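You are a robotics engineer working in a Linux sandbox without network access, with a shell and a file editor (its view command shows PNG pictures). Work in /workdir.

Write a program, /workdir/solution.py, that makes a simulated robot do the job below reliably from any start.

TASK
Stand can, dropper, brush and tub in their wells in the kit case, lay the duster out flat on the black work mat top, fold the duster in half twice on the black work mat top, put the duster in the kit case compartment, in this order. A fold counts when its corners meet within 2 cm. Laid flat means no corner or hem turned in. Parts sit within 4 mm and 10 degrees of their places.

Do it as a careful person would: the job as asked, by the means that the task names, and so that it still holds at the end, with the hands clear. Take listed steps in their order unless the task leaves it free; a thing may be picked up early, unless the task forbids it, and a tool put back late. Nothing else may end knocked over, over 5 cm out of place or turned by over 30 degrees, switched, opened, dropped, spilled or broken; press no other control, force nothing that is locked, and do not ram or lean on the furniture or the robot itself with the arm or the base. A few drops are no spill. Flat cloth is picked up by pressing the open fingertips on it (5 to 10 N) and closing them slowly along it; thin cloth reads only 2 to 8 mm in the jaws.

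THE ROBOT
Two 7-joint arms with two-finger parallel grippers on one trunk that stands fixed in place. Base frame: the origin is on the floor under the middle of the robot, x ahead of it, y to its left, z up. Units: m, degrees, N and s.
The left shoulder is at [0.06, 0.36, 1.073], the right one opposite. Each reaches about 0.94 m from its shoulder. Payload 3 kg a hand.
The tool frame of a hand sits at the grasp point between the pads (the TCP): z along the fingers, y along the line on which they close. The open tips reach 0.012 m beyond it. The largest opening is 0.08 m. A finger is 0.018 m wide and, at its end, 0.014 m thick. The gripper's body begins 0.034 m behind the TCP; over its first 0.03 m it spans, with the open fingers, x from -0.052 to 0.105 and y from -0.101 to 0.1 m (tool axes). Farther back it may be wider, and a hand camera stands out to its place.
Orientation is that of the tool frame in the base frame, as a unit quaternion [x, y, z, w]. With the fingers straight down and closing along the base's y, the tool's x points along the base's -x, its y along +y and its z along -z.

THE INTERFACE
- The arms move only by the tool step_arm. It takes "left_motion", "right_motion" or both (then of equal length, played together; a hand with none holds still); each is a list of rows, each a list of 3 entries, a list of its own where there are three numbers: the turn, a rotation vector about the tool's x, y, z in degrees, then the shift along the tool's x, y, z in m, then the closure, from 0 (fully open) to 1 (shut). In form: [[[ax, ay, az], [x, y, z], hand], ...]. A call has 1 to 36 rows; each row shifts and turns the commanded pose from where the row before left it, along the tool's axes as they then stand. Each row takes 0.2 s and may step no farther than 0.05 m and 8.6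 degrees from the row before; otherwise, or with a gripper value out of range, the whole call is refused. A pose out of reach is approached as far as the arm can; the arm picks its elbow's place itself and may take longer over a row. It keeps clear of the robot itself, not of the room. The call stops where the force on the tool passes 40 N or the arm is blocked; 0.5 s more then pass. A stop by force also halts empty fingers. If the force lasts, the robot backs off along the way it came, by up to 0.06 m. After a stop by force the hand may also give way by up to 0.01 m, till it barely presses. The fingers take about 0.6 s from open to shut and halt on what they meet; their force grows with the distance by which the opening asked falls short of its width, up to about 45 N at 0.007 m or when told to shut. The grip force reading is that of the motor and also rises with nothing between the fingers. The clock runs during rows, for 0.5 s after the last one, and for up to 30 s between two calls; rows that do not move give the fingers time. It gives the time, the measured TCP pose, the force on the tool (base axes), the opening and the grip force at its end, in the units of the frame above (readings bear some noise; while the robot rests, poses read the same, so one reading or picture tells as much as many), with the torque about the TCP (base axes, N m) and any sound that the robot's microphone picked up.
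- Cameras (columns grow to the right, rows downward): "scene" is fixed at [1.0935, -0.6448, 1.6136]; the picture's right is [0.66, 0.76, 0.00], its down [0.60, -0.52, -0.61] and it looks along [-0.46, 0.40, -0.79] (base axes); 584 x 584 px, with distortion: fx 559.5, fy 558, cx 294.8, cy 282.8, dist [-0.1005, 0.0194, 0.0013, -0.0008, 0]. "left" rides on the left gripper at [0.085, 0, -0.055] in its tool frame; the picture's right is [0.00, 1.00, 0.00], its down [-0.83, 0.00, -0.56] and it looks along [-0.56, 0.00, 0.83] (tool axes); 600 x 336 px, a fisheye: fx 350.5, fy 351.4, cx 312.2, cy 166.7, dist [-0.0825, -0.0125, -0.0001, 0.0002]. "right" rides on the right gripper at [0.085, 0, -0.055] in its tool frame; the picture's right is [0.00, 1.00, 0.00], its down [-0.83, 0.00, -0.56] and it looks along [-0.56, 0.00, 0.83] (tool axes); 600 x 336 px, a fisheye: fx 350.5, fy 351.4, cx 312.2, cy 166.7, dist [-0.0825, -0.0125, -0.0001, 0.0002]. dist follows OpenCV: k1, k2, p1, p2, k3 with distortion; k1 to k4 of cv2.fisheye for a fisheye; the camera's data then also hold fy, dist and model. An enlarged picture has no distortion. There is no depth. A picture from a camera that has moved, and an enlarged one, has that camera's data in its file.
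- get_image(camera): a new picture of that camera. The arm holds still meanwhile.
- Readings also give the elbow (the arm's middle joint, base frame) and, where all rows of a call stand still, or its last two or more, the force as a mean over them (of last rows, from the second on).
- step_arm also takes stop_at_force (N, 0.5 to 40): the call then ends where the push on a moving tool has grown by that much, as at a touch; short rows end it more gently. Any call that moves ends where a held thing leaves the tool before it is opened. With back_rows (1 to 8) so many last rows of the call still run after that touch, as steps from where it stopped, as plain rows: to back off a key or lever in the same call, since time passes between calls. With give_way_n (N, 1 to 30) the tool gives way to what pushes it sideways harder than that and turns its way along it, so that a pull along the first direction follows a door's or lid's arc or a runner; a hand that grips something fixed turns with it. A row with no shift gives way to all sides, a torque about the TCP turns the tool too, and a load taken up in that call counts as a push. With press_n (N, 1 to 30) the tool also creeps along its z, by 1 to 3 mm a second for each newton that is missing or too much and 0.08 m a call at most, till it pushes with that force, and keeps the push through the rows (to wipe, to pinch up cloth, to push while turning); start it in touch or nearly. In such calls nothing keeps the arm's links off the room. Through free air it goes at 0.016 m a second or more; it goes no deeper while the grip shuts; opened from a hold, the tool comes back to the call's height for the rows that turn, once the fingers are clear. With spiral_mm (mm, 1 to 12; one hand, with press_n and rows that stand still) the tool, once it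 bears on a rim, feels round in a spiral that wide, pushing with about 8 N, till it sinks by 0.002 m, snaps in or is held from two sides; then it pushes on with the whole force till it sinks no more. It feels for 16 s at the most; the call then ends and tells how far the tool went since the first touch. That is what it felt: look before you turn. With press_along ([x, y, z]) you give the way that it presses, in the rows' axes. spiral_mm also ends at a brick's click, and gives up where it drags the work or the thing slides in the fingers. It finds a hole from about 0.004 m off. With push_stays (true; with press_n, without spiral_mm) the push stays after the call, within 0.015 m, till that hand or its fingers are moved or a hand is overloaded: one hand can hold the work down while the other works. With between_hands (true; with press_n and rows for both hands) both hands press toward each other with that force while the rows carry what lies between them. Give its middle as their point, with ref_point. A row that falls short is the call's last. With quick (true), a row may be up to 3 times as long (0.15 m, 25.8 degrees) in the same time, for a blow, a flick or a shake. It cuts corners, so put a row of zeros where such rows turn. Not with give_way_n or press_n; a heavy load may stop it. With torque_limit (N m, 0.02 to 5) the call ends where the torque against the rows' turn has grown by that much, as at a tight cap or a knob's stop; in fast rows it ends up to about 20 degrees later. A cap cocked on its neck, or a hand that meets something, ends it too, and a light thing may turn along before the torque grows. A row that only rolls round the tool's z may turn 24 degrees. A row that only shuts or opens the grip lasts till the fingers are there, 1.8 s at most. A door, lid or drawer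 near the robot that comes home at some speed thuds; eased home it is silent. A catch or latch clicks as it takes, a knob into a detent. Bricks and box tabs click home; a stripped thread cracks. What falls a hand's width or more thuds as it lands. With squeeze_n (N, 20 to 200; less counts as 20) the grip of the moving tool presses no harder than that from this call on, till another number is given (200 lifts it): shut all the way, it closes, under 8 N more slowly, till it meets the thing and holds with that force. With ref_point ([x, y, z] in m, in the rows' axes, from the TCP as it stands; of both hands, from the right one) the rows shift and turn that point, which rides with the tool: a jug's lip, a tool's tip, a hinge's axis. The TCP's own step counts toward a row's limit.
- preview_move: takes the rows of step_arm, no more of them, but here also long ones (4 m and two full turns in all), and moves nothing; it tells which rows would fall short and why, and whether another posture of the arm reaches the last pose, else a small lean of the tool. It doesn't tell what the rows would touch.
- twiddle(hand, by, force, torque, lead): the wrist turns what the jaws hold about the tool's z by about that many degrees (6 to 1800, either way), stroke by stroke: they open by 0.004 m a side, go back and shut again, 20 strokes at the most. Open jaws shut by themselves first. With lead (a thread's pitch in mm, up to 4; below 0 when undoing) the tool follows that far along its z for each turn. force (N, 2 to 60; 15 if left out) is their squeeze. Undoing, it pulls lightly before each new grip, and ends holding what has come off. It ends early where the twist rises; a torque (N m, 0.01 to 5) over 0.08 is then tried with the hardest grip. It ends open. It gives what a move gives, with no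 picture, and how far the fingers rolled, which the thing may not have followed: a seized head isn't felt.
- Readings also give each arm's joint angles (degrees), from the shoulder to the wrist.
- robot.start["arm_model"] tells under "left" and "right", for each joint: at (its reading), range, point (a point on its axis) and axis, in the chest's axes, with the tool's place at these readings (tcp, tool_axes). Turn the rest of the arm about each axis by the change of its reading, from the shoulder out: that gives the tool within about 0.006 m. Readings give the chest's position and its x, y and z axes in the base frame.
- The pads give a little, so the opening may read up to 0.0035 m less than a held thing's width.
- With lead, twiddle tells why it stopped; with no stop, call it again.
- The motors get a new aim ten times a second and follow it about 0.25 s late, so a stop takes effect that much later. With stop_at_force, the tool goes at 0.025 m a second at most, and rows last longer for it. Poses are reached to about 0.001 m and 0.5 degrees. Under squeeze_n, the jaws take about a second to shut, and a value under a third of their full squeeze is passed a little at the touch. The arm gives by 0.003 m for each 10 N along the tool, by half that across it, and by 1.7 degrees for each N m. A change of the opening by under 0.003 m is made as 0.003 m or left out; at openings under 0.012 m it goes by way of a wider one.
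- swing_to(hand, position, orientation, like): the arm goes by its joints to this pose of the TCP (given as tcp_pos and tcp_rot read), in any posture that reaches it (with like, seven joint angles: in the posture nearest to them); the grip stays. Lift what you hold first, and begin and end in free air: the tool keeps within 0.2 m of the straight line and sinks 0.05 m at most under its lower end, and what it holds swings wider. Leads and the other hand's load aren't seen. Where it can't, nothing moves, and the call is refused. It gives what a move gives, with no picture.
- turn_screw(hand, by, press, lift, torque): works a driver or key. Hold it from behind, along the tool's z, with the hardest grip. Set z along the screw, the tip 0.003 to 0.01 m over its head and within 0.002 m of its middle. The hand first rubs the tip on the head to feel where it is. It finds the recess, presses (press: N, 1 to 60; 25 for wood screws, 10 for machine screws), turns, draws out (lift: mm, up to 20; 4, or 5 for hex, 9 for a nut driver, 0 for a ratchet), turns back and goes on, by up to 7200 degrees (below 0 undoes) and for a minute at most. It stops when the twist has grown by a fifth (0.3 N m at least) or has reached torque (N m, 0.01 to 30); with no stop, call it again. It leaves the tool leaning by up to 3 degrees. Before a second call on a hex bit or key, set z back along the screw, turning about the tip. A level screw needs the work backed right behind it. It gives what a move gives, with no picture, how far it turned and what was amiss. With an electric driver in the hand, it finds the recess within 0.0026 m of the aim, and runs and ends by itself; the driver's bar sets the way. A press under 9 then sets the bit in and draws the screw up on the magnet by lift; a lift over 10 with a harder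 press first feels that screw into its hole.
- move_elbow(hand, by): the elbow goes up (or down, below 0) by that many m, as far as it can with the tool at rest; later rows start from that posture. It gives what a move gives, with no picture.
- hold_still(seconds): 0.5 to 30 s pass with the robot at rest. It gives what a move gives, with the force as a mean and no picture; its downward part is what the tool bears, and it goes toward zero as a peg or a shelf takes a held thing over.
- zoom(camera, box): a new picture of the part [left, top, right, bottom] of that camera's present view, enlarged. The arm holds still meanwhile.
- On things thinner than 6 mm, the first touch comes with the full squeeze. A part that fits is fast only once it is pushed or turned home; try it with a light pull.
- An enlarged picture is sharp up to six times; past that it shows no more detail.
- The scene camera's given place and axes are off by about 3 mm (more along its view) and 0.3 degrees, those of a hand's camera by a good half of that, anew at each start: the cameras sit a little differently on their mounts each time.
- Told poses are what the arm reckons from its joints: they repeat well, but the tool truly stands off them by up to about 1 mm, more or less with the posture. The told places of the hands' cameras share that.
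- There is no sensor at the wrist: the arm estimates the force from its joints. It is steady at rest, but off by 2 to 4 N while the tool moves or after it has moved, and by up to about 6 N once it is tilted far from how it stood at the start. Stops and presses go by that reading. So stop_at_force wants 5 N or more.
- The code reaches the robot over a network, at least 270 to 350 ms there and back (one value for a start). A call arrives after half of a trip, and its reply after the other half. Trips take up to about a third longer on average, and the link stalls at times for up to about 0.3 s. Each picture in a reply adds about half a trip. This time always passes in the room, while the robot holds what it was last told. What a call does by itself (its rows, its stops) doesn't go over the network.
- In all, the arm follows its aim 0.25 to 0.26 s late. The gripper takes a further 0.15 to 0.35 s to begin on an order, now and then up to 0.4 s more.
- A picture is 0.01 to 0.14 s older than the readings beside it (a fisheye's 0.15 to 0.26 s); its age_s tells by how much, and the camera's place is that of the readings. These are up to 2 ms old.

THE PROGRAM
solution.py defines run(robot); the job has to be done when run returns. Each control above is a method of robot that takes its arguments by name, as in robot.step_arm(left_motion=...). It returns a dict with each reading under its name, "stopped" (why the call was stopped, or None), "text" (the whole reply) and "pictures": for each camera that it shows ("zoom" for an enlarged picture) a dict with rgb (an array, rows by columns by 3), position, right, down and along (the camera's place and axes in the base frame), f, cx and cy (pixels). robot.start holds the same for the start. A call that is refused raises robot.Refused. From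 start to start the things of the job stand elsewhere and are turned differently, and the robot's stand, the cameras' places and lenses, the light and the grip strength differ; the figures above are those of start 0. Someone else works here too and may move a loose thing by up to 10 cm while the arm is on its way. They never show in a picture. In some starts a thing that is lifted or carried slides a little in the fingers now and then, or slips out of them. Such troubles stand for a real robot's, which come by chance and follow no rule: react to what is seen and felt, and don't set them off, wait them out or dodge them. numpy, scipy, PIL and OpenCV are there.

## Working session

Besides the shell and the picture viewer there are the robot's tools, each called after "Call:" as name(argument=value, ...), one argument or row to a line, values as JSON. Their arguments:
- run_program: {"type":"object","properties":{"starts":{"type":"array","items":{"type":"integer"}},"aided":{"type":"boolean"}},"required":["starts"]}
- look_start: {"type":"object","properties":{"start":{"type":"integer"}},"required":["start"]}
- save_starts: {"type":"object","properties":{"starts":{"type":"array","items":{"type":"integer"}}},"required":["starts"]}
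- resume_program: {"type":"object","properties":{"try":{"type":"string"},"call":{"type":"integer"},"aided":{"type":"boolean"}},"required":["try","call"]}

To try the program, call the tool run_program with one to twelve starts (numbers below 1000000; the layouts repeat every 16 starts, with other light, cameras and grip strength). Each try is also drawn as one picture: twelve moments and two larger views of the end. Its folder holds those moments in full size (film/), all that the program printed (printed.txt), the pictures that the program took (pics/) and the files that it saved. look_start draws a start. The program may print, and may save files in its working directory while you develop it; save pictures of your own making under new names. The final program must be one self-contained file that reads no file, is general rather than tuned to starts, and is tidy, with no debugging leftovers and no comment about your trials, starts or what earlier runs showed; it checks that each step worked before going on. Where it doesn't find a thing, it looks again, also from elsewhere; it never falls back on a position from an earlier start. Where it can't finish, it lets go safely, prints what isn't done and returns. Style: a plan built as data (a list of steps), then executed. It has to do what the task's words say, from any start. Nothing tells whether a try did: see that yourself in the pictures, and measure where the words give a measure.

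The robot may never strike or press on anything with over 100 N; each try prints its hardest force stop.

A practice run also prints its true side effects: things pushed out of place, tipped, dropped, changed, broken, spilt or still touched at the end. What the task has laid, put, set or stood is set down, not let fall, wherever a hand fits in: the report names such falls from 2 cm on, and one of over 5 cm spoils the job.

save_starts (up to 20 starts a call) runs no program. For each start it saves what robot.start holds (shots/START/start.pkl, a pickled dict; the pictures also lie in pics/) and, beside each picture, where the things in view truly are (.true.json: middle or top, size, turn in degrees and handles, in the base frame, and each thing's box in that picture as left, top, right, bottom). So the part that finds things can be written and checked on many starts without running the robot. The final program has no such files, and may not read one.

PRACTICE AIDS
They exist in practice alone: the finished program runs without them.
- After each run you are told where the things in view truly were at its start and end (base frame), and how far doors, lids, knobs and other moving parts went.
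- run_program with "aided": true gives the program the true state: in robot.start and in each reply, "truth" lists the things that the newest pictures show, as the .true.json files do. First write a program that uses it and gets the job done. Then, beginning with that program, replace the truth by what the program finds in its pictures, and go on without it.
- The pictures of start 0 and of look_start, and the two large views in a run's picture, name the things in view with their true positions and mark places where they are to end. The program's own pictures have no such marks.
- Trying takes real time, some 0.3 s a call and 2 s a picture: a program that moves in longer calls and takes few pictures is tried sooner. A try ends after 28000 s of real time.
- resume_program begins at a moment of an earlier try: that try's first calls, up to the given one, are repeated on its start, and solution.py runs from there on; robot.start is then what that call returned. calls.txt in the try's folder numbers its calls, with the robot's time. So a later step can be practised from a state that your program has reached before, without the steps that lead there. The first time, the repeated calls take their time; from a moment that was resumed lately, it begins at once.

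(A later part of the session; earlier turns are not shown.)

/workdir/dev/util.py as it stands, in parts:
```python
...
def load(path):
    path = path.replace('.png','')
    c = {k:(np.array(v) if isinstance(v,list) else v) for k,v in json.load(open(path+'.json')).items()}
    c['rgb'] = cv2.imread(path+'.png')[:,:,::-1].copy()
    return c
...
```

```bash
cd /workdir; cat dev/build.sh dev/devtools.py dev/xlib.py dev/x_c3.py dev/x_parts.py dev/mock.py dev/lib.py dev/util.py dev/mont.py
```

```text
#!/bin/bash
# build.sh experiment.py
cd /workdir; cat src/[0-8]*.py dev/devtools.py "$@" > solution.py; python3 -m py_compile solution.py && rm -rf __pycache__


# ======== dev only
import time, traceback, pickle
_LOG = open('log.txt', 'w')
np.set_printoptions(precision=4, suppress=True, linewidth=200)
def log(*a):
    print(*[round(x, 4) if isinstance(x, float) else x for x in a], file=_LOG, flush=True)
TRUTH = {}
_NAMES = {'can': 'spray can', 'dropper': 'oil dropper', 'brush': 'dusting brush', 'tub': 'swab tub'}
class Spy:
    def __init__(s, robot):
        s._r = robot; s.start = dict(robot.start); s.Refused = robot.Refused; s.n = 0; s.t0 = time.time()
        if not s.start.get('pictures') or len(s.start['pictures']) < 3:
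            s.start['pictures'] = {c: robot.get_image(camera=c)['pictures'][c] for c in ('scene', 'left', 'right')}
        s._t(robot.start)
    def _t(s, r):
        for t in r.get('truth', []) or []: TRUTH[t['name']] = t
    def __getattr__(s, name):
        f = getattr(s._r, name)
        def g(**kw):
            r = f(**kw); s.n += 1; s._t(r)
            o = ','.join(f"{k[0]}{len(v)}" if k.endswith('motion') else f'{k}={v}' for k, v in kw.items())
            if name == 'step_arm':
                log(f"#{s.n} t={r['clock']} real={time.time()-s.t0:.0f}", o, 'STOP ' + str(r['stopped']).replace('the force on the tool changed by as much as was asked; the commanded pose now lies on the row\'s line, as far along as the tool got', 'touch').replace('stopped in ', '') if r['stopped'] else '', r.get('sound', ''),
                    *[f"| {h[0]} {r[h+'_tcp_pos']} F{r[h+'_wrist_force']} w{r[h+'_width']} g{r[h+'_gripper_force']}" for h in ('left', 'right') if h + '_motion' in kw])
                extra = {k: v for k, v in r.items() if k not in s._r.start and k not in ('truth', 'pictures', 'arm_model') and 'joints allow' not in k and 'stopped in' not in k and 'mean force' not in k}
                if extra: log('    extra', extra)
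            else:
                log(f"#{s.n}", name, o, *[v for k, v in r.items() if 'fall short' in k])
            return r
        return g
def _wrap(name, show):
    f = globals()[name]
    def g(*a, **k):
        r = f(*a, **k)
        try: log('   ', name, *show(r, *a, **k))
        except Exception as e: log('   ', name, 'logfail', e)
        return r
    globals()[name] = g
def _vs(part, foot, axis):
    t = TRUTH.get(_NAMES[part.name])
    return '' if t is None else f"err {((foot + axis * part.height / 2 - t['centre']) * 1e3).round(1)} tilt {t.get('tilt')}"
_wrap('fit_part', lambda r, v, p, *a, **k: (p.name, r[0], np.degrees(r[1][:2]).round(1), round(r[2], 2), _vs(p, r[0], r[1])))
_wrap('find_part', lambda r, v, p, *a, **k: (p.name, r))
_wrap('fit_wells', lambda r, *a, **k: (r[0].origin, round(r[0].yaw, 2), round(r[2], 2)))
_wrap('find_case', lambda r, *a, **k: (r,))
_wrap('find_mat', lambda r, *a, **k: (r,))
_fw = fit_wells
def fit_wells(*a, **k):
    r = _fw(*a, **k)
    if len(a[0]) > 1: log('mount', list(map(float, r[1].round(6))))
    return r
LAYOUT = {677:0,773:1,912:2,933:3,896:4,881:5,936:6,898:7,843:8,809:9,740:10,803:11,794:12,882:13,806:14,836:15}
def layout():
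    x = round(TRUTH['spray can']['centre'][0]*1000)
    return LAYOUT[min(LAYOUT, key=lambda k: abs(k-x))]
def dus(tag=''):
    t = TRUTH['duster']; log('   DUSTER', tag, t['own_corners'], 'open', t['lies_open'], 'top', t['top_z'], {k: v for k, v in t.items() if k not in ('own_corners', 'lies_open', 'top_z', 'name', 'corners', 'centre')} or '')
    return np.array(t['own_corners'])
def snap(b, tag, cams=('left', 'right'), P=None, r=0.2):
    for c in cams:
        if c == 'scene': b.eyes.zoom('scene', np.r_[b.mat.origin, 0.76] if P is None else P, r)
        else: b.eyes.look(c)
    return dus(tag)
def P3(*v): return np.array(v, float)
def still(arms, poses, rows, **kw):
    """poses: {hand: [Pose...]} played one row each"""
    return arms.play(poses, step=0.05, **kw)
def pinch(arms, hands, force=7, shift=None):
    ways = {}
    n = max(int((arms.pose[h].opening - 0.008) / 0.0045) for h in hands)
    for h in hands:
        p = arms.pose[h]; m = int((p.opening - 0.008) / 0.0045)
        ws = [p.opening]*(4 + n - m) + list(np.linspace(p.opening, 0.008, m + 1)[1:]) + [0, 0]
        ways[h] = [p.opened(w).shifted(np.zeros(3) if shift is None else shift[h] * (p.opening - w) / 2) for w in ws]
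    return arms.play(ways, press_n=force)
def up(arms, z, **kw): arms.play({h: [p.raised_to(z)] for h, p in arms.pose.items()}, **kw)
def drag(b, C, D, z=0.7535):
    ways = {}
    for h, c, d, s in (('left', C[0], D[0], -1), ('right', C[1], D[1], 1)):
        p = Pose(np.r_[c[:2] + [0.006, s*0.012], z], s*90, (0,0), 0.0)
        ways[h] = [p.raised_to(0.80), p.raised_to(0.77), p.raised_to(0.76), p, p] + [p.shifted(np.r_[d[:2], 0]*k/5) for k in range(1, 6)] + [p.shifted(np.r_[d[:2], 0])]
    b.arms.play(ways)
    up(b.arms, 0.85)
def square(b, C, extra=0.003):
    mid = (C[2][1] + C[3][1]) / 2
    return [P3(min(C[3][0] - 0.266 - extra, C[0][0]), mid + 0.134, 0) - C[0], P3(min(C[2][0] - 0.266 - extra, C[1][0]), mid - 0.134, 0) - C[1]]
def corner_grips(C, d, gap, lap, lean=0, side=0.010):
    a = np.radians(d); G = {}
    for h, c, s in (('left', C[0], -1), ('right', C[1], 1)):
        inward = P3(np.cos(a), s*np.sin(a), 0)
        sd = {0: P3(0, s*side, 0), 90: P3(side, 0, 0), 45: P3(0,0,0)}[d]
        G[h] = Pose(np.r_[c[:2], 0.7575] + sd + inward*(lap+gap/2), {0: s*90, 45: -s*45, 90: 0}[d], lean*inward[:2], gap)
    return G
def fresh(b):
    for f in ('case', 'mat'): setattr(b, f, Frame(np.array(TRUTH['black work mat top']['top'][:2]), 0))
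F0 = [559.5, 512.4, 515.4, 471.2, 498.4, 717.9, 553.0, 416.1, 553.6, 522.0, 675.0, 435.9, 475.6, 443.7, 708.1, 487.0]
def group(robot):
    return int(abs(robot.start['pictures']['scene']['f'] - F0[layout()]) > 0.01)
def dish_to_mat(b, near=0.07):
    arms = b.arms; C = np.array(TRUTH['duster']['own_corners']); M = TRUTH['black work mat top']['top']
    L = Pose(np.r_[C[0][:2] + [0.008, -0.018], 0.764], -90, (0, 12), 0.026)
    R = Pose(np.r_[C[1][:2] + [0.034, 0.016], 0.762], 90, (0, 12), 0.035)
    arms.move({'left': [L.raised_to(0.95)], 'right': [R.raised_to(0.95).shifted([0,-0.03,0])]}, step=0.048)
    b.eyes.look('left'); C = dus('dish')
    L = replace(L, at=np.r_[C[0][:2] + [0.008, -0.018], 0.764]); R = replace(R, at=np.r_[C[1][:2] + [0.035, 0.016], 0.762])
    arms.move({'left': [L.raised_to(0.88), L.raised_to(0.784)], 'right': [R.raised_to(0.88).shifted([0,-0.02,0]), R.raised_to(0.782)]})
    arms.play({'left': [L], 'right': [R]}, step=0.01, stop_at_force=6)
    pinch(arms, ['left', 'right'])
    x0, yl = M[0]-0.168, M[1]+0.116; yr = yl-0.232
    def pair(x, z, pitch, w=0.0, dy=0): return Pose(P3(x0+x, yl+dy, z), -90, (pitch, 0), w), Pose(P3(x0+x, yr+dy, z), 90, (pitch, 0), w)
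    def go(pairs, **kw): return arms.move({'left': [p[0] for p in pairs], 'right': [p[1] for p in pairs]}, **kw)
    l, r = arms.pose['left'], arms.pose['right']
    go([(l.shifted([0.01,0,0.06]), r.shifted([0.01,0,0.06]))], step=0.02)
    go([(Pose(P3(0.62, l.at[1]-0.03, 1.0), -90), Pose(P3(0.62, l.at[1]-0.23, 1.0), 90)), pair(0.29, 1.03, 35)], step=0.035)
    go([pair(0.29,0.985,35), pair(0.21,0.90,20), pair(0.135,0.84,0), pair(near-0.005,0.79,-15)], step=0.025)
    go([pair(near-0.01,0.775,-15), pair(near,0.762,0)], step=0.01)
    arms.play({h: [p.opened(0.03).shifted([-0.01,0,0])] for h, p in arms.pose.items()}, step=0.003)
    up(arms, 0.85)
    return snap(b, 'released', ('right',))

def parts(b):
    try:
        b.get_bearings()
        for p in PARTS:
            log('=====', p.name)
            b.stand_part(p)
    except Exception as e:
        log(traceback.format_exc()); print('FAIL', repr(e))
        raise
    log('===== cloth')
    b.travel('right', b.arms.pose['right'].raised_to(0.95))
def grab(b, G, inward, force=7):
    b.arms.play({h: [g.raised_to(max(0.84, b.arms.pose[h].at[2])), g.raised_to(0.80), g.raised_to(g.at[2] + 0.012), g] for h, g in G.items()})
    pinch(b.arms, list(G), force, inward)
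    return {h: b.arms.pose[h] for h in G}
def near_corners(b, C, gap, lap):
    inward = {'left': heading(-45), 'right': heading(45)}
    G = {h: Pose(np.r_[c[:2], 0.7575] + inward[h]*(lap+gap/2), y, (0,0), gap) for h, c, y in (('left', C[0], -135), ('right', C[1], 135))}
    return grab(b, G, inward)
def release(b, outward, w, sweep):
    ways = {}
    for h, o in outward.items():
        p = b.arms.pose[h]
        ways[h] = [p.opened(w*k/4).shifted(o*w*k/8) for k in (1,2,3,4)]
        p = ways[h][-1]
        ways[h] += [p] + [p.shifted(o*sweep*k/4) for k in (1,2,3,4)] + [p.shifted(o*sweep + UP*0.025), p.shifted(o*sweep + UP*0.1)]
    b.arms.play(ways)
def cloth(b, V):
    arms = b.arms; M = np.array(TRUTH['black work mat top']['top']); x0 = M[0]-0.168
    gap, lap = V['pinch']; e = (gap+lap)*0.707
    C = dish_to_mat(b)
    log('===== pass 2')
    B = near_corners(b, C, gap, lap)
    half = 0.133 - e + 0.002
    def pair(x, z, lean, turn, y=M[1]): return {'left': Pose(P3(x, y+half, z), -90-turn, (lean,0)), 'right': Pose(P3(x, y-half, z), 90+turn, (lean,0))}
    def go(pairs, **kw): return arms.play({h: [p[h] for p in pairs] for h in ('left', 'right')}, **kw)
    go([{h: p.shifted([0.01,0,0.04]) for h, p in B.items()}], step=0.02)
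    snap(b, 'pinched')
    far = x0+0.30; near = far-0.266+e; L = 0.266-e
    go([pair(x0+0.12, 0.92, 10, 0), pair(far, 1.02, 35, 0)], step=0.035)
    snap(b, 'hang', ('scene',), P3(0.85, M[1], 0.88))
    go([pair(far, 0.755+L, 35, 0), pair(far-0.36*L, 0.76+0.68*L, 20, 0), pair(far-0.7*L, 0.76+0.36*L, 5, 15), pair(near, 0.76+0.06*L, 0, 45), pair(near-0.008, 0.760, 0, 45)], step=0.02)
    snap(b, 'down')
    release(b, {'left': heading(135), 'right': heading(-135)}, 0.036, 0.0)
    C = snap(b, 'flat', ('left', 'right', 'scene'))
    print(V, 'flat', TRUTH['duster']['lies_open'], C.tolist())
    log('===== fold 1')
    B = near_corners(b, C, gap, lap)
    x = (B['left'].at[0] + B['right'].at[0])/2; y = (B['left'].at[1] + B['right'].at[1])/2
    R = 0.133 - e
    go([pair(x+0.005, 0.80, 0, 30, y), pair(x, 0.755+R, 0, 0, y)], step=0.02)
    C = snap(b, 'lifted', ('left', 'right', 'scene'))
    T = {'left': Pose(np.r_[C[3][:2] - heading(45)[:2]*(gap+lap-V['over']), 0.763], -45), 'right': Pose(np.r_[C[2][:2] - heading(-45)[:2]*(gap+lap-V['over']), 0.763], 45)}
    A = dict(arms.pose)
    def arc(p, t, k): return replace(p.toward(t, np.sin(k)), at=np.r_[p.at[:2] + (t.at[:2]-p.at[:2])*np.sin(k), t.at[2] + (p.at[2]-t.at[2])*np.cos(k)*0.9])
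    go([{h: arc(A[h], T[h], k) for h in A} for k in np.radians([20, 40, 60, 75, 90])], step=0.015)
    snap(b, 'laid')
    release(b, {'left': heading(45), 'right': heading(-45)}, 0.02, V['sweep'])
    C = snap(b, 'fold1', ('left', 'right', 'scene'))
    print('fold1', (C[0]-C[3]).round(3), (C[1]-C[2]).round(3))
    log('===== fold 2')
    b.travel('left', PARKED['left'])
    cr, cl_ = (C[1]+C[2])/2, (C[0]+C[3])/2
    g2, back = 0.034, V['back']
    edge = min(C[1][1], C[2][1])
    G = Pose(P3(cr[0]-back, edge + g2/2 - 0.002, 0.759), 0, (0,0), g2)
    p = grab(b, {'right': G}, {'right': heading(90)})['right']
    arms.play({'right': [p.shifted([0,0.01,0.04])]}, step=0.02)
    snap(b, 'pinched2', ('right', 'scene'))
    t = replace(p, at=P3(cl_[0]-back, cl_[1]-g2+V['over'], 0.766))
    mid, rad = (p.at+t.at)/2, np.linalg.norm(p.at-t.at)/2
    arms.play({'right': [replace(p, at=mid - (t.at-p.at)/2*np.cos(k) + UP*0.85*rad*np.sin(k)) for k in np.radians([40,65,90])]}, step=0.015)
    snap(b, 'top2', ('right', 'scene'))
    arms.play({'right': [replace(p, at=mid - (t.at-p.at)/2*np.cos(k) + UP*0.85*rad*np.sin(k)) for k in np.radians([115,140,160,180])]}, step=0.015)
    snap(b, 'laid2', ('right',))
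    release(b, {'right': heading(90)}, 0.02, V['sweep'])
    C = snap(b, 'fold2', ('right', 'scene'))
    print('fold2', (C - C.mean(0)).round(3).tolist())
    log('===== carry')
    c = C.mean(0); tip = c + heading(45)*max((C-c)@heading(45)); g3 = 0.045
    G = Pose(np.r_[tip[:2], 0.762] - heading(45)*(g3/2-0.003), -45, (0,0), g3)
    p = grab(b, {'right': G}, {'right': heading(-135)})['right']
    arms.play({'right': [p.shifted(heading(-135)*0.02+UP*0.05)]}, step=0.02)
    snap(b, 'pinched3', ('right', 'scene'))
    K = np.array(TRUTH['kit case compartment']['top'])
    end = Pose(np.r_[K[:2], 0.768] + heading(135)*(0.094-g3), 45)
    top = end.shifted(heading(-45)*0.12 + UP*0.19)
    arms.play({'right': [p.shifted(heading(-135)*0.08+UP*0.2), top]}, step=0.03)
    snap(b, 'hang3', ('scene',), K+[0,0,0.1])
    arms.play({'right': [top.raised_to(0.90), end.shifted(UP*0.01), end]}, step=0.02)
    release(b, {'right': heading(135)}, 0.03, 0.0)
    C = snap(b, 'end', ('right', 'scene'), K)
    print('end', (C - C.mean(0)).round(3).tolist())
VAR = {5: dict(pinch=(0.028,0.002), sweep=0.0, over=0.0, back=0.066), 11: dict(pinch=(0.034,0.004), sweep=0.035, over=0.0, back=0.066),
       8: dict(pinch=(0.028,0.002), sweep=0.035, over=0.0, back=0.04), 13: dict(pinch=(0.034,0.004), sweep=0.0, over=0.0, back=0.02)}
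def run(robot):
    b = Bench(Spy(robot)); V = VAR[layout()]
    try:
        if 'MOCK' in globals(): fresh(b)
        else: parts(b)
        cloth(b, V)
    except Exception as e:
        log(traceback.format_exc()); print('FAIL', repr(e))
def run(robot):
    b = Bench(Spy(robot))
    try:
        b.get_bearings()
        for p in PARTS:
            log('=====', p.name)
            b.stand_part(p)
        print('parts ok')
    except Exception as e:
        log(traceback.format_exc()); print('FAIL', repr(e))
"""crude mock: no physics; catches coding slips. usage: mock.py START [func]"""
import sys, pickle, json, numpy as np, os
from scipy.spatial.transform import Rotation as Rot
os.chdir('/tmp')
s = sys.argv[1]; MOCK = True
class Robot:
    class Refused(Exception): pass
    def __init__(r):
        r.start = pickle.load(open(f'/workdir/shots/{s}/start.pkl','rb'))
        r.start['truth'] = json.load(open(f'/workdir/shots/{s}/pics/000_scene.true.json'))['things']
        r.now = {k: v for k, v in r.start.items() if k != 'pictures'}
    def step_arm(r, **kw):
        for h in ('left', 'right'):
            rows = kw.get(h + '_motion')
            if rows is None: continue
            assert 1 <= len(rows) <= 36
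            p, R = np.array(r.now[h+'_tcp_pos']), Rot.from_quat(r.now[h+'_tcp_rot'])
            for a, d, c in rows:
                assert np.linalg.norm(a) <= 8.6 and np.linalg.norm(d) <= 0.05 and 0 <= c <= 1, (a, d, c)
                p = p + R.apply(d); R = R * Rot.from_rotvec(a, degrees=True)
            r.now.update({h+'_tcp_pos': p.round(4).tolist(), h+'_tcp_rot': R.as_quat().tolist(), h+'_width': max(0.003, 0.08*(1-c))})
        return dict(r.now)
    def hold_still(r, **kw): return dict(r.now)
    def preview_move(r, **kw): return {}
    def get_image(r, camera): return {'pictures': {camera: r.start['pictures'][camera]}}
    def zoom(r, camera, box): return {'pictures': {'zoom': r.start['pictures'][camera]}}
exec(compile(open('/workdir/solution.py').read(), 'solution.py', 'exec'))
run(Robot())
import glob, os, time
from util import load, plane, save, data, tile, pickle, json
for f in sorted(glob.glob('/workdir/src/[0-8]*.py')): exec(compile(open(f).read(), f, 'exec'))
NAMES={'can':'spray can','dropper':'oil dropper','brush':'dusting brush','tub':'swab tub'}
def dots(im, v, P, c=(0,255,255), r=1):
    for q in v.project(np.reshape(P,(-1,3))):
        if q[0]>-100: cv2.circle(im,(int(q[0]*16),int(q[1]*16)),r*16,c,-1,cv2.LINE_AA,4)
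    return im
import json, numpy as np, cv2, sys
sys.path.insert(0,'/workdir/dev')
from base import project
def load(path):
    path = path.replace('.png','')
    c = {k:(np.array(v) if isinstance(v,list) else v) for k,v in json.load(open(path+'.json')).items()}
    c['rgb'] = cv2.imread(path+'.png')[:,:,::-1].copy()
    return c
def plane(cam, o, u, v, nu, nv, px, grid=0.01):
    U,V = np.meshgrid(np.arange(nu)*px, np.arange(nv)*px)
    P = np.array(o)+U[...,None]*np.array(u)+V[...,None]*np.array(v)
    q = project(cam,P.reshape(-1,3)).reshape(nv,nu,2).astype(np.float32)
    im = cv2.remap(cam['rgb'],q[...,0],q[...,1],cv2.INTER_LINEAR)
    if grid:
        s=int(round(grid/px)); im[::s,::3]=(255,0,255); im[::3,::s]=(255,0,255)
    return im
def save(p,im): cv2.imwrite(p,np.ascontiguousarray(im[:,:,::-1]))
import pickle
def data(run):
    T, log = pickle.load(open(f'/workdir/runs/{run}/data.pkl','rb'))
    for e in log:
        for k in ('cam','zoom'):
            if k in e: e[k]['rgb'] = cv2.imdecode(e[k].pop('png'), 1)
    return T, log
def tile(ims, cols, w):
    ims=[cv2.resize(i,(w,int(w*i.shape[0]/i.shape[1])),interpolation=cv2.INTER_AREA) for i in ims]
    rows=[]
    for k in range(0,len(ims),cols):
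        r=ims[k:k+cols]; h=max(i.shape[0] for i in r); m=np.zeros((h,w*cols,3),np.uint8)
        for j,i in enumerate(r): m[:i.shape[0],j*w:(j+1)*w]=i
        rows.append(m)
    return np.vstack(rows)
import sys
from PIL import Image, ImageDraw
import os
out, cols, size = sys.argv[1], int(sys.argv[2]), int(sys.argv[3])
fs = sys.argv[4:]
ims=[Image.open(f).convert('RGB') for f in fs]
ims=[i.resize((size, int(size*i.height/i.width)), Image.LANCZOS) for i in ims]
h=max(i.height for i in ims)
m=Image.new('RGB',(cols*size,h*((len(ims)+cols-1)//cols)))
for k,i in enumerate(ims):
    ImageDraw.Draw(i).text((3,3),os.path.basename(fs[k])[:-4],fill=(255,0,255))
    m.paste(i,((k%cols)*size,(k//cols)*h))
m.save(out)
```

```bash
cd /workdir; ls runs/012_start5 runs/012_start5/pics | head -80; grep -n "cloth" -A60 runs/012_start5/log.txt | cut -c1-260 | head -70
```

```text
runs/012_start5:
calls.txt
film
film.png
log.txt
pics
printed.txt
solution.py

runs/012_start5/pics:
000_left.json
000_left.png
000_right.json
000_right.png
000_scene.json
000_scene.png
004_zoom.json
004_zoom.png
006_zoom.json
006_zoom.png
009_zoom.json
009_zoom.png
011_zoom.json
011_zoom.png
014_zoom.json
014_zoom.png
015_zoom.json
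015_zoom.png
019_right.json
019_right.png
020_zoom.json
020_zoom.png
025_right.json
025_right.png
027_right.json
027_right.png
034_zoom.json
034_zoom.png
037_right.json
037_right.png
038_zoom.json
038_zoom.png
044_right.json
044_right.png
047_right.json
047_right.png
053_zoom.json
053_zoom.png
057_right.json
057_right.png
058_zoom.json
058_zoom.png
063_right.json
063_right.png
065_right.json
065_right.png
072_zoom.json
072_zoom.png
075_right.json
075_right.png
077_zoom.json
077_zoom.png
082_right.json
082_right.png
084_right.json
084_right.png
091_zoom.json
091_zoom.png
094_left.json
094_left.png
107_right.json
107_right.png
112_left.json
112_left.png
113_right.json
113_right.png
116_zoom.json
116_zoom.png
118_left.json
118_left.png
149:===== cloth
150-#73 t=120.7 real=195 r3   | r [0.7993, -0.5856, 0.95] F[-0.2, -1.5, -1.7] w0.0559 g0.1
151-#74 t=124.5 real=199 l14,r14   | l [0.5898, 0.2124, 0.9504] F[0.8, 1.1, 0.5] w0.026 g0.2 | r [0.5994, 0.0324, 0.9478] F[-1.2, -2.2, -0.7] w0.0348 g0.1
152-#75 get_image camera=left
153-   DUSTER dish [[0.582, 0.23, 0.746], [0.566, 0.047, 0.745], [0.776, 0.052, 0.745], [0.774, 0.233, 0.745]] open 0.54 top 0.79 
154-#76 t=127.3 real=204 l5,r5   | l [0.5908, 0.212, 0.7838] F[0.1, 0.8, 1.1] w0.026 g0.0 | r [0.601, 0.0626, 0.7821] F[-0.4, -0.3, -1.0] w0.0348 g0.1
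155-#77 t=129.8 real=210 l3,r3,stop_at_force=6   | l [0.5894, 0.2124, 0.7641] F[1.5, -0.2, 1.4] w0.026 g0.0 | r [0.6007, 0.0631, 0.7625] F[-0.9, -2.7, 0.8] w0.0348 g0.0
156-#78 t=139.9 real=241 l12,r12,press_n=7   | l [0.5901, 0.2136, 0.7592] F[1.2, 0.8, 7.0] w0.0041 g9.5 | r [0.602, 0.0657, 0.7591] F[-2.0, -0.7, 8.3] w0.0024 g19.2
157-#79 t=141.6 real=248 l4,r4   | l [0.5993, 0.2146, 0.8148] F[0.9, 1.8, 1.2] w0.0041 g8.5 | r [0.6112, 0.0647, 0.8141] F[-1.3, -1.2, -1.3] w0.0024 g19.9
158-#80 t=146.5 real=264 l16,r16   | l [0.8517, -0.0306, 1.0317] F[0.0, 0.2, 0.4] w0.0039 g8.9 | r [0.8517, -0.2599, 1.0321] F[-1.7, -3.5, 0.1] w0.0024 g19.6
159-#81 t=151.1 real=281 l15,r15   | l [0.6266, -0.0274, 0.7904] F[2.1, -0.1, 1.5] w0.0037 g8.6 | r [0.6271, -0.2601, 0.7896] F[0.9, -0.9, -0.6] w0.0024 g19.4
160-#82 t=152.9 real=289 l5,r5   | l [0.6321, -0.0289, 0.7632] F[1.0, -0.4, 4.2] w0.0041 g9.2 | r [0.6314, -0.2617, 0.7624] F[-1.7, -2.1, 0.2] w0.0024 g19.3
161-#83 t=154.5 real=294 l4,r4   | l [0.6224, -0.0287, 0.7617] F[1.7, 0.4, 2.3] w0.0299 g0.0 | r [0.6225, -0.2616, 0.7626] F[0.9, -1.4, -1.5] w0.0299 g0.0
162-#84 t=155.9 real=298 l3,r3   | l [0.6218, -0.0284, 0.8498] F[1.6, -0.4, 0.3] w0.0299 g0.1 | r [0.6219, -0.2625, 0.8485] F[0.1, 0.0, -2.4] w0.0299 g0.0
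163-#85 get_image camera=right
164-   DUSTER released [[0.589, -0.02, 0.744], [0.577, -0.279, 0.743], [0.831, -0.262, 0.75], [0.806, 0.003, 0.743]] open 0.9 top 0.771 
165-===== pass 2
166-#86 t=160.2 real=306 l11,r11   | l [0.6009, -0.0316, 0.7577] F[2.5, 0.8, 0.7] w0.0281 g0.1 | r [0.5882, -0.2672, 0.7584] F[-0.4, -1.1, -0.2] w0.0299 g0.1
167-#87 t=163.6 real=317 l10,r10,press_n=7   | l [0.6113, -0.0417, 0.7558] F[-0.5, 2.5, 6.9] w0.0 g20.1 | r [0.5994, -0.2572, 0.7556] F[-4.7, -4.2, 9.7] w0.0022 g18.5
168-#88 t=165.0 real=321 l3,r3   | l [0.6206, -0.0414, 0.792] F[0.8, 0.5, -0.7] w0.0 g19.6 | r [0.6087, -0.2564, 0.7916] F[-0.8, -1.7, -2.5] w0.0022 g18.7
169-#89 get_image camera=left
170-#90 get_image camera=right
171-   DUSTER pinched [[0.558, -0.026, 0.747], [0.598, -0.253, 0.772], [0.829, -0.26, 0.75], [0.805, 0.004, 0.743]] open 0.92 top 0.787 
172-#91 t=169.6 real=337 l13,r13   | l [0.8619, -0.0329, 1.0198] F[0.6, 1.4, 1.1] w0.0 g19.2 | r [0.8603, -0.2575, 1.0205] F[-0.5, -0.8, -1.8] w0.0022 g18.4
173-#92 zoom camera=scene,box=[32, 165, 268, 401]
174-   DUSTER hang [[0.828, -0.21, 0.785], [0.867, -0.247, 1.001], [0.933, -0.304, 0.79], [0.854, -0.144, 0.743]] open 0.18 top 1.017 
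175-#93 t=175.2 real=357 l21,r21   | l [0.6106, -0.0329, 0.7597] F[0.8, 0.4, 2.1] w0.0 g19.6 | r [0.6104, -0.2572, 0.7593] F[0.4, -1.2, 1.1] w0.002 g18.3
176-#94 get_image camera=left
177-#95 get_image camera=right
178-   DUSTER down [[0.823, -0.211, 0.755], [0.599, -0.256, 0.743], [0.831, -0.344, 0.741], [0.852, -0.145, 0.743]] open 0.52 top 0.783 
179-#96 t=179.4 real=371 l12,r12   | l [0.5978, -0.0197, 0.8585] F[0.8, 1.4, -0.5] w0.036 g0.0 | r [0.5972, -0.2711, 0.8587] F[-1.5, -1.6, -1.3] w0.0357 g0.0
180-#97 get_image camera=left
181-#98 get_image camera=right
182-#99 zoom camera=scene,box=[116, 219, 339, 442]
183-   DUSTER flat [[0.822, -0.211, 0.756], [0.588, -0.255, 0.743], [0.83, -0.344, 0.741], [0.852, -0.145, 0.743]] open 0.53 top 0.783 
184-===== fold 1
185-#100 t=182.9 real=378 l12,r12   | l [0.7114, -0.1176, 0.8594] F[0.7, 1.5, 1.1] w0.033 g0.1 | r [0.5991, -0.2566, 0.859] F[-1.1, -2.5, -1.8] w0.0316 g0.0
186-    extra {'left hand out of reach, approached as far as the arm can': 'row 4 (row 4: the arm is stretched; short by 0.005 m and 0.0 degrees)'}
187-#101 t=185.6 real=381 l10,r10,press_n=7   | l [0.711, -0.1185, 0.8507] F[0.9, 0.5, 1.2] w0.023 g0.1 | r [0.6002, -0.2549, 0.8431] F[-1.7, -2.1, 0.3] w0.0228 g0.0
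188-    extra {'left hand out of reach, approached as far as the arm can': 'row 5 (row 5: the arm is stretched; short by 0.002 m and 0.0 degrees)'}
189-#102 t=188.5 real=384 l10,r10   | l [0.6561, -0.073, 0.866] F[1.7, 0.7, 0.3] w0.0 g19.3 | r [0.656, -0.3009, 0.8669] F[0.2, -0.2, -2.6] w0.0 g19.5
190-#103 get_image camera=left
191-#104 get_image camera=right
192-#105 zoom camera=scene,box=[116, 219, 339, 442]
193-   DUSTER lifted [[0.822, -0.211, 0.756], [0.588, -0.255, 0.743], [0.83, -0.344, 0.741], [0.852, -0.145, 0.743]] open 0.53 top 0.783 
194-#106 t=192.0 real=391 l18,r18   | l [0.7185, -0.1061, 0.8505] F[0.5, 0.6, 1.7] w0.0 g19.9 | r [0.7175, -0.3096, 0.8468] F[-1.1, -2.2, -0.8] w0.0 g19.5
195-    extra {'left hand out of reach, approached as far as the arm can': 'row 6 (row 6: the arm is stretched; short by 0.009 m and 2.0 degrees)'}
196-#107 get_image camera=left
197-#108 get_image camera=right
198-   DUSTER laid [[0.822, -0.211, 0.756], [0.588, -0.255, 0.743], [0.83, -0.344, 0.741], [0.852, -0.145, 0.743]] open 0.53 top 0.783 
199-#109 t=196.1 real=397 l12,r12   | l [0.7235, -0.0982, 0.9028] F[0.9, 0.6, -0.1] w0.0201 g0.0 | r [0.7239, -0.3164, 0.9095] F[-0.4, -2.3, -1.1] w0.0201 g0.1
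200-    extra {'left hand out of reach, approached as far as the arm can': 'row 11 (row 11: the arm is stretched; short by 0.01 m and 0.0 degrees)'}
201-#110 get_image camera=left
202-#111 get_image camera=right
203-#112 zoom camera=scene,box=[116, 219, 339, 442]
204-   DUSTER fold1 [[0.822, -0.211, 0.756], [0.588, -0.255, 0.743], [0.83, -0.344, 0.741], [0.852, -0.145, 0.743]] open 0.53 top 0.783 
205-===== fold 2
206-#113 t=201.5 real=406 l11   | l [0.4997, 0.2996, 1.0205] F[1.5, 0.6, 0.3] w0.0801 g0.1
207-#114 t=205.3 real=411 r15   | r [0.6432, -0.3297, 0.7588] F[-1.2, -1.7, -0.4] w0.0342 g0.0
208-#115 t=208.3 real=417 r11,press_n=7   | r [0.6444, -0.3136, 0.7554] F[-2.9, -5.4, 9.0] w0.0 g18.2
209-#116 t=209.8 real=420 r3   | r [0.6434, -0.3025, 0.7903] F[-0.4, -0.8, -2.2] w0.0 g18.3
```

View /workdir/start0/pics/000_scene.png

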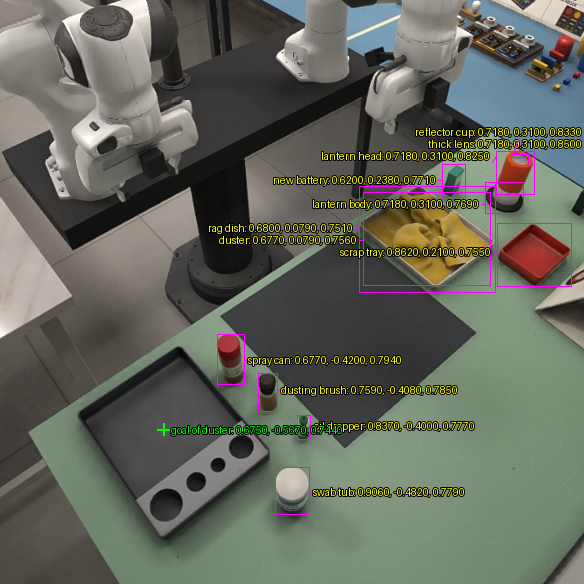

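```bash
cd /workdir; python3 dev/mont.py /tmp/m.png 2 700 runs/012_start5/pics/094_left.png runs/012_start5/pics/107_right.png runs/012_start5/pics/112_left.png runs/012_start5/pics/113_right.png; ls runs/011_start4/pics runs/011_start8/pics; grep DUSTER runs/011_*/log.txt | cut -c1-220
```

```text
runs/011_start4/pics:
000_left.json
000_left.png
000_right.json
000_right.png
000_scene.json
000_scene.png
002_left.json
002_left.png
016_right.json
016_right.png
020_right.json
020_right.png
025_zoom.json
025_zoom.png
026_zoom.json
026_zoom.png
030_right.json
030_right.png
034_right.json
034_right.png
039_zoom.json
039_zoom.png
040_zoom.json
040_zoom.png
044_right.json
044_right.png
048_right.json
048_right.png
053_zoom.json
053_zoom.png
054_zoom.json
054_zoom.png
058_right.json
058_right.png
061_right.json
061_right.png
067_zoom.json
067_zoom.png
068_zoom.json
068_zoom.png
072_right.json
072_right.png

runs/011_start8/pics:
000_left.json
000_left.png
000_right.json
000_right.png
000_scene.json
000_scene.png
002_left.json
002_left.png
016_right.json
016_right.png
020_right.json
020_right.png
026_zoom.json
026_zoom.png
027_zoom.json
027_zoom.png
031_right.json
031_right.png
035_right.json
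035_right.png
041_zoom.json
041_zoom.png
042_zoom.json
042_zoom.png
046_right.json
046_right.png
050_right.json
050_right.png
056_zoom.json
056_zoom.png
057_zoom.json
057_zoom.png
060_right.json
060_right.png
064_right.json
064_right.png
070_zoom.json
070_zoom.png
071_zoom.json
071_zoom.png
074_right.json
074_right.png
runs/011_start20/log.txt:   DUSTER dish [[0.592, 0.24, 0.746], [0.564, 0.058, 0.745], [0.774, 0.051, 0.745], [0.784, 0.231, 0.745]] open 0.54 top 0.79 
runs/011_start20/log.txt:   DUSTER released [[0.643, -0.015, 0.747], [0.64, -0.279, 0.743], [0.856, -0.271, 0.748], [0.834, -0.005, 0.743]] open 0.79 top 0.767 
runs/011_start20/log.txt:   DUSTER dragged [[0.566, -0.008, 0.743], [0.588, -0.272, 0.743], [0.806, -0.256, 0.747], [0.776, 0.01, 0.743]] open 0.82 top 0.763 
runs/011_start20/log.txt:   DUSTER lifted [[0.566, -0.008, 0.743], [0.59, -0.27, 0.743], [0.806, -0.256, 0.748], [0.776, 0.01, 0.743]] open 0.81 top 0.764 
runs/011_start20/log.txt:   DUSTER released [[0.564, -0.008, 0.743], [0.59, -0.27, 0.743], [0.806, -0.256, 0.748], [0.776, 0.01, 0.743]] open 0.82 top 0.763 
runs/011_start20/log.txt:   DUSTER dragged [[0.524, 0.005, 0.74], [0.537, -0.257, 0.74], [0.755, -0.282, 0.748], [0.781, -0.016, 0.743]] open 0.9 top 0.76 
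runs/011_start20/log.txt:   DUSTER lifted [[0.529, -0.01, 0.774], [0.549, -0.241, 0.782], [0.746, -0.285, 0.748], [0.778, -0.02, 0.743]] open 0.82 top 0.796 
runs/011_start20/log.txt:   DUSTER released [[0.519, -0.007, 0.714], [0.537, -0.258, 0.695], [0.755, -0.286, 0.749], [0.772, -0.02, 0.743]] open 0.92 top 0.75 
runs/011_start20/log.txt:   DUSTER dragged [[0.527, -0.012, 0.695], [0.542, -0.265, 0.678], [0.738, -0.295, 0.748], [0.757, -0.029, 0.743]] open 0.86 top 0.748 
runs/011_start20/log.txt:   DUSTER lifted [[0.513, -0.004, 0.749], [0.544, -0.229, 0.668], [0.724, -0.289, 0.747], [0.745, -0.023, 0.743]] open 0.79 top 0.791 
runs/011_start20/log.txt:   DUSTER released [[0.533, 0.003, 0.691], [0.539, -0.241, 0.667], [0.724, -0.289, 0.747], [0.748, -0.023, 0.743]] open 0.81 top 0.751 
runs/011_start20/log.txt:   DUSTER dragged [[0.533, -0.001, 0.675], [0.542, -0.251, 0.647], [0.704, -0.299, 0.747], [0.736, -0.034, 0.743]] open 0.75 top 0.747 
runs/011_start20/log.txt:   DUSTER lifted [[0.544, 0.007, 0.755], [0.545, -0.241, 0.677], [0.688, -0.304, 0.745], [0.723, -0.039, 0.743]] open 0.67 top 0.798 
runs/011_start20/log.txt:   DUSTER released [[0.533, -0.002, 0.664], [0.546, -0.25, 0.639], [0.685, -0.301, 0.746], [0.725, -0.037, 0.743]] open 0.7 top 0.761 
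runs/011_start24/log.txt:   DUSTER dish [[0.595, 0.234, 0.746], [0.568, 0.053, 0.745], [0.778, 0.045, 0.745], [0.787, 0.226, 0.745]] open 0.54 top 0.79 
runs/011_start24/log.txt:   DUSTER released [[0.629, -0.014, 0.748], [0.625, -0.279, 0.743], [0.859, -0.273, 0.746], [0.839, -0.006, 0.743]] open 0.86 top 0.769 
runs/011_start24/log.txt:   DUSTER dragged [[0.571, -0.008, 0.745], [0.59, -0.275, 0.743], [0.847, -0.247, 0.746], [0.809, 0.017, 0.743]] open 0.96 top 0.759 
runs/011_start24/log.txt:   DUSTER lifted [[0.589, -0.008, 0.781], [0.577, -0.266, 0.743], [0.846, -0.246, 0.745], [0.806, 0.019, 0.743]] open 0.93 top 0.79 
runs/011_start24/log.txt:   DUSTER released [[0.579, -0.01, 0.76], [0.58, -0.269, 0.743], [0.846, -0.246, 0.745], [0.806, 0.019, 0.743]] open 0.95 top 0.761 
runs/011_start24/log.txt:   DUSTER dragged [[0.524, 0.011, 0.747], [0.567, -0.249, 0.743], [0.819, -0.211, 0.746], [0.774, 0.039, 0.741]] open 0.96 top 0.755 
runs/011_start24/log.txt:   DUSTER lifted [[0.551, 0.011, 0.786], [0.555, -0.243, 0.743], [0.812, -0.202, 0.745], [0.757, 0.04, 0.741]] open 0.91 top 0.793 
runs/011_start24/log.txt:   DUSTER released [[0.521, 0.011, 0.71], [0.557, -0.247, 0.743], [0.812, -0.202, 0.746], [0.757, 0.04, 0.741]] open 0.96 top 0.761 
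runs/011_start24/log.txt:   DUSTER dragged [[0.518, 0.013, 0.709], [0.548, -0.24, 0.741], [0.806, -0.205, 0.746], [0.757, 0.04, 0.741]] open 0.96 top 0.76 
runs/011_start24/log.txt:   DUSTER lifted [[0.539, 0.011, 0.778], [0.567, -0.229, 0.777], [0.796, -0.2, 0.745], [0.748, 0.041, 0.741]] open 0.88 top 0.795 
runs/011_start24/log.txt:   DUSTER released [[0.523, 0.013, 0.698], [0.539, -0.238, 0.74], [0.795, -0.201, 0.745], [0.748, 0.041, 0.741]] open 0.94 top 0.762 
runs/011_start24/log.txt:   DUSTER dragged [[0.524, 0.018, 0.695], [0.526, -0.233, 0.734], [0.786, -0.206, 0.745], [0.748, 0.041, 0.741]] open 0.93 top 0.761 
runs/011_start24/log.txt:   DUSTER lifted [[0.53, 0.026, 0.738], [0.545, -0.226, 0.772], [0.782, -0.208, 0.745], [0.745, 0.041, 0.741]] open 0.86 top 0.795 
runs/011_start24/log.txt:   DUSTER released [[0.528, 0.022, 0.692], [0.531, -0.233, 0.722], [0.782, -0.209, 0.745], [0.744, 0.041, 0.741]] open 0.91 top 0.759 
runs/011_start4/log.txt:   DUSTER dish [[0.592, 0.24, 0.746], [0.564, 0.058, 0.745], [0.774, 0.051, 0.745], [0.784, 0.231, 0.745]] open 0.54 top 0.79 
runs/011_start4/log.txt:   DUSTER released [[0.633, -0.015, 0.746], [0.63, -0.28, 0.743], [0.859, -0.278, 0.749], [0.847, -0.013, 0.743]] open 0.86 top 0.771 
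runs/011_start4/log.txt:   DUSTER dragged [[0.579, -0.011, 0.744], [0.589, -0.28, 0.743], [0.851, -0.256, 0.749], [0.816, 0.007, 0.743]] open 0.96 top 0.757 
runs/011_start4/log.txt:   DUSTER lifted [[0.577, -0.012, 0.744], [0.588, -0.279, 0.743], [0.849, -0.253, 0.749], [0.809, 0.01, 0.743]] open 0.96 top 0.758 
runs/011_start4/log.txt:   DUSTER released [[0.577, -0.012, 0.744], [0.588, -0.279, 0.743], [0.849, -0.253, 0.749], [0.809, 0.01, 0.743]] open 0.96 top 0.758 
runs/011_start4/log.txt:   DUSTER dragged [[0.541, 0.009, 0.742], [0.57, -0.255, 0.743], [0.822, -0.224, 0.749], [0.778, 0.038, 0.742]] open 0.94 top 0.758 
runs/011_start4/log.txt:   DUSTER lifted [[0.546, 0.009, 0.789], [0.583, -0.247, 0.776], [0.814, -0.21, 0.747], [0.753, 0.045, 0.741]] open 0.86 top 0.792 
runs/011_start4/log.txt:   DUSTER released [[0.521, 0.003, 0.74], [0.56, -0.253, 0.75], [0.814, -0.21, 0.747], [0.753, 0.045, 0.741]] open 0.94 top 0.757 
runs/011_start4/log.txt:   DUSTER dragged [[0.52, 0.01, 0.738], [0.546, -0.242, 0.741], [0.805, -0.215, 0.747], [0.754, 0.045, 0.741]] open 0.93 top 0.756 
runs/011_start4/log.txt:   DUSTER lifted [[0.535, 0.013, 0.763], [0.565, -0.231, 0.774], [0.799, -0.21, 0.747], [0.744, 0.046, 0.741]] open 0.86 top 0.795 
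runs/011_start4/log.txt:   DUSTER released [[0.521, 0.0, 0.694], [0.545, -0.247, 0.741], [0.799, -0.21, 0.747], [0.744, 0.046, 0.741]] open 0.94 top 0.754 
runs/011_start4/log.txt:   DUSTER dragged [[0.525, 0.007, 0.692], [0.53, -0.243, 0.737], [0.789, -0.215, 0.747], [0.744, 0.046, 0.741]] open 0.93 top 0.751 
runs/011_start4/log.txt:   DUSTER lifted [[0.532, -0.012, 0.671], [0.559, -0.245, 0.778], [0.775, -0.214, 0.746], [0.725, 0.047, 0.741]] open 0.84 top 0.791 
runs/011_start4/log.txt:   DUSTER released [[0.525, 0.003, 0.673], [0.535, -0.25, 0.728], [0.775, -0.214, 0.746], [0.725, 0.047, 0.741]] open 0.87 top 0.754 
runs/011_start8/log.txt:   DUSTER dish [[0.595, 0.234, 0.746], [0.568, 0.053, 0.745], [0.778, 0.045, 0.745], [0.787, 0.226, 0.745]] open 0.54 top 0.79 
runs/011_start8/log.txt:   DUSTER released [[0.65, -0.015, 0.744], [0.63, -0.279, 0.743], [0.848, -0.276, 0.748], [0.833, -0.009, 0.743]] open 0.78 top 0.773 
runs/011_start8/log.txt:   DUSTER dragged [[0.561, -0.013, 0.745], [0.579, -0.277, 0.743], [0.832, -0.209, 0.747], [0.734, 0.04, 0.743]] open 0.85 top 0.764 
runs/011_start8/log.txt:   DUSTER lifted [[0.534, -0.041, 0.741], [0.598, -0.27, 0.779], [0.829, -0.208, 0.748], [0.727, 0.039, 0.743]] open 0.88 top 0.793 
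runs/011_start8/log.txt:   DUSTER released [[0.532, -0.039, 0.741], [0.576, -0.282, 0.743], [0.828, -0.21, 0.747], [0.726, 0.039, 0.743]] open 0.91 top 0.768 
runs/011_start8/log.txt:   DUSTER dragged [[0.519, -0.024, 0.739], [0.555, -0.252, 0.743], [0.814, -0.215, 0.748], [0.738, 0.041, 0.742]] open 0.9 top 0.765 
runs/011_start8/log.txt:   DUSTER lifted [[0.545, -0.015, 0.775], [0.582, -0.247, 0.778], [0.807, -0.211, 0.747], [0.726, 0.042, 0.742]] open 0.81 top 0.803 
runs/011_start8/log.txt:   DUSTER released [[0.533, -0.012, 0.741], [0.553, -0.265, 0.744], [0.807, -0.211, 0.747], [0.726, 0.042, 0.742]] open 0.9 top 0.767 
runs/011_start8/log.txt:   DUSTER dragged [[0.528, -0.014, 0.7], [0.535, -0.254, 0.743], [0.794, -0.215, 0.748], [0.732, 0.041, 0.741]] open 0.93 top 0.758 
runs/011_start8/log.txt:   DUSTER lifted [[0.513, -0.033, 0.668], [0.559, -0.249, 0.773], [0.778, -0.217, 0.748], [0.715, 0.042, 0.741]] open 0.88 top 0.795 
runs/011_start8/log.txt:   DUSTER released [[0.535, -0.022, 0.668], [0.53, -0.266, 0.728], [0.778, -0.217, 0.748], [0.715, 0.042, 0.741]] open 0.88 top 0.752 
runs/011_start8/log.txt:   DUSTER dragged [[0.532, -0.011, 0.655], [0.539, -0.255, 0.709], [0.767, -0.21, 0.747], [0.709, 0.042, 0.741]] open 0.83 top 0.749 
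runs/011_start8/log.txt:   DUSTER lifted [[0.537, -0.056, 0.634], [0.561, -0.246, 0.745], [0.755, -0.214, 0.747], [0.675, 0.042, 0.742]] open 0.76 top 0.794 
runs/011_start8/log.txt:   DUSTER released [[0.533, -0.041, 0.633], [0.538, -0.271, 0.742], [0.755, -0.214, 0.747], [0.675, 0.042, 0.742]] open 0.76 top 0.76 
```

View /tmp/m.png

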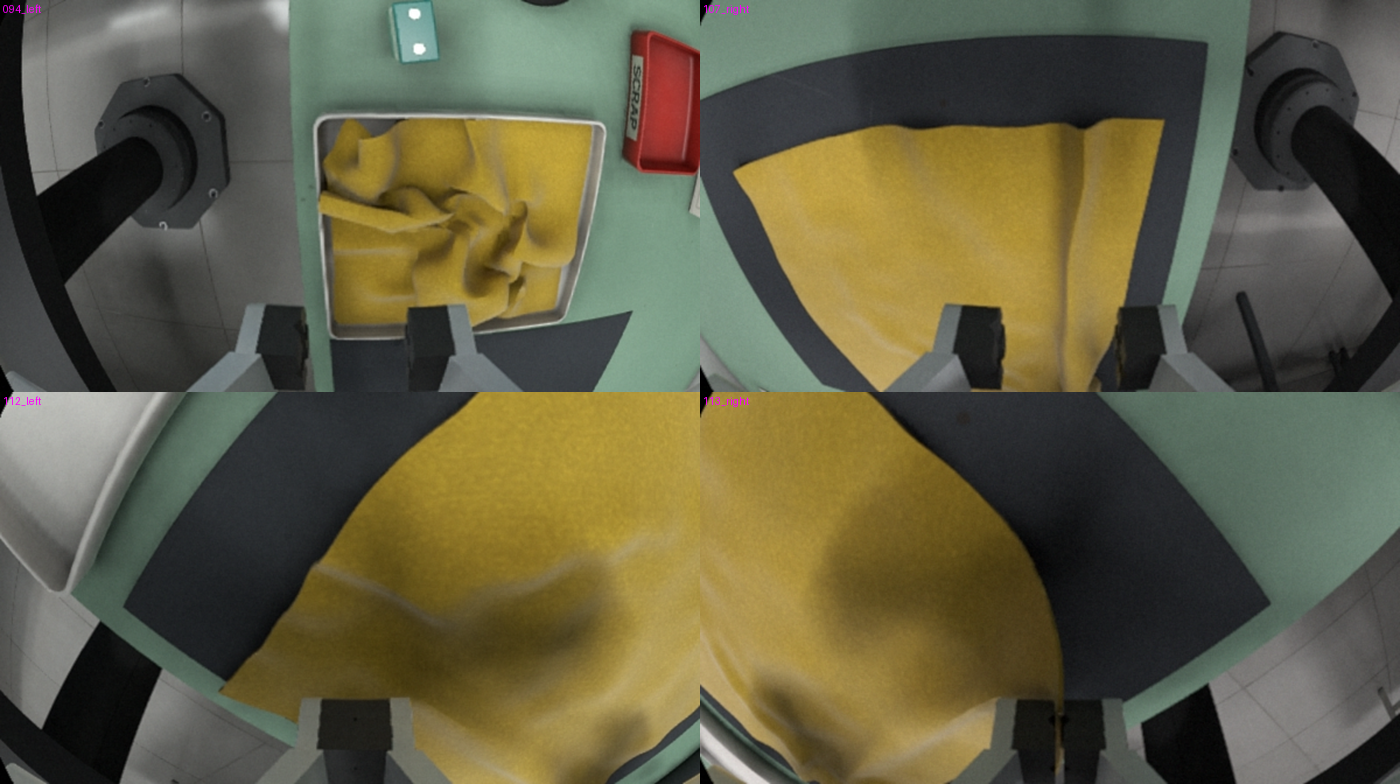

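Call:
save_starts(
  starts=[20,24,36,40,52,56],
)

```text
shots/20: start.pkl, pics/000_scene.true.json, pics/000_right.true.json, pics/000_left.true.json
shots/24: start.pkl, pics/000_scene.true.json, pics/000_right.true.json, pics/000_left.true.json
shots/36: start.pkl, pics/000_scene.true.json, pics/000_right.true.json, pics/000_left.true.json
shots/40: start.pkl, pics/000_scene.true.json, pics/000_right.true.json, pics/000_left.true.json
shots/52: start.pkl, pics/000_scene.true.json, pics/000_right.true.json, pics/000_left.true.json
shots/56: start.pkl, pics/000_scene.true.json, pics/000_right.true.json, pics/000_left.true.json
```

```bash
cd /workdir; nproc; free -g | head -2; python3 - <<'E'
import pickle
for s in (4,8,20,24,36,40,52,56):
    try: print(s, pickle.load(open(f'shots/{s}/start.pkl','rb'))['pictures']['scene']['f'])
    except Exception as e: print(s, e)
E
```

```text
2
               total        used        free      shared  buff/cache   available
Mem:               3           0           3           0           0           3
4 498.4
8 553.6
20 517.8
24 476.8
36 520.2
40 489.1
52 513.9
56 558.2
```

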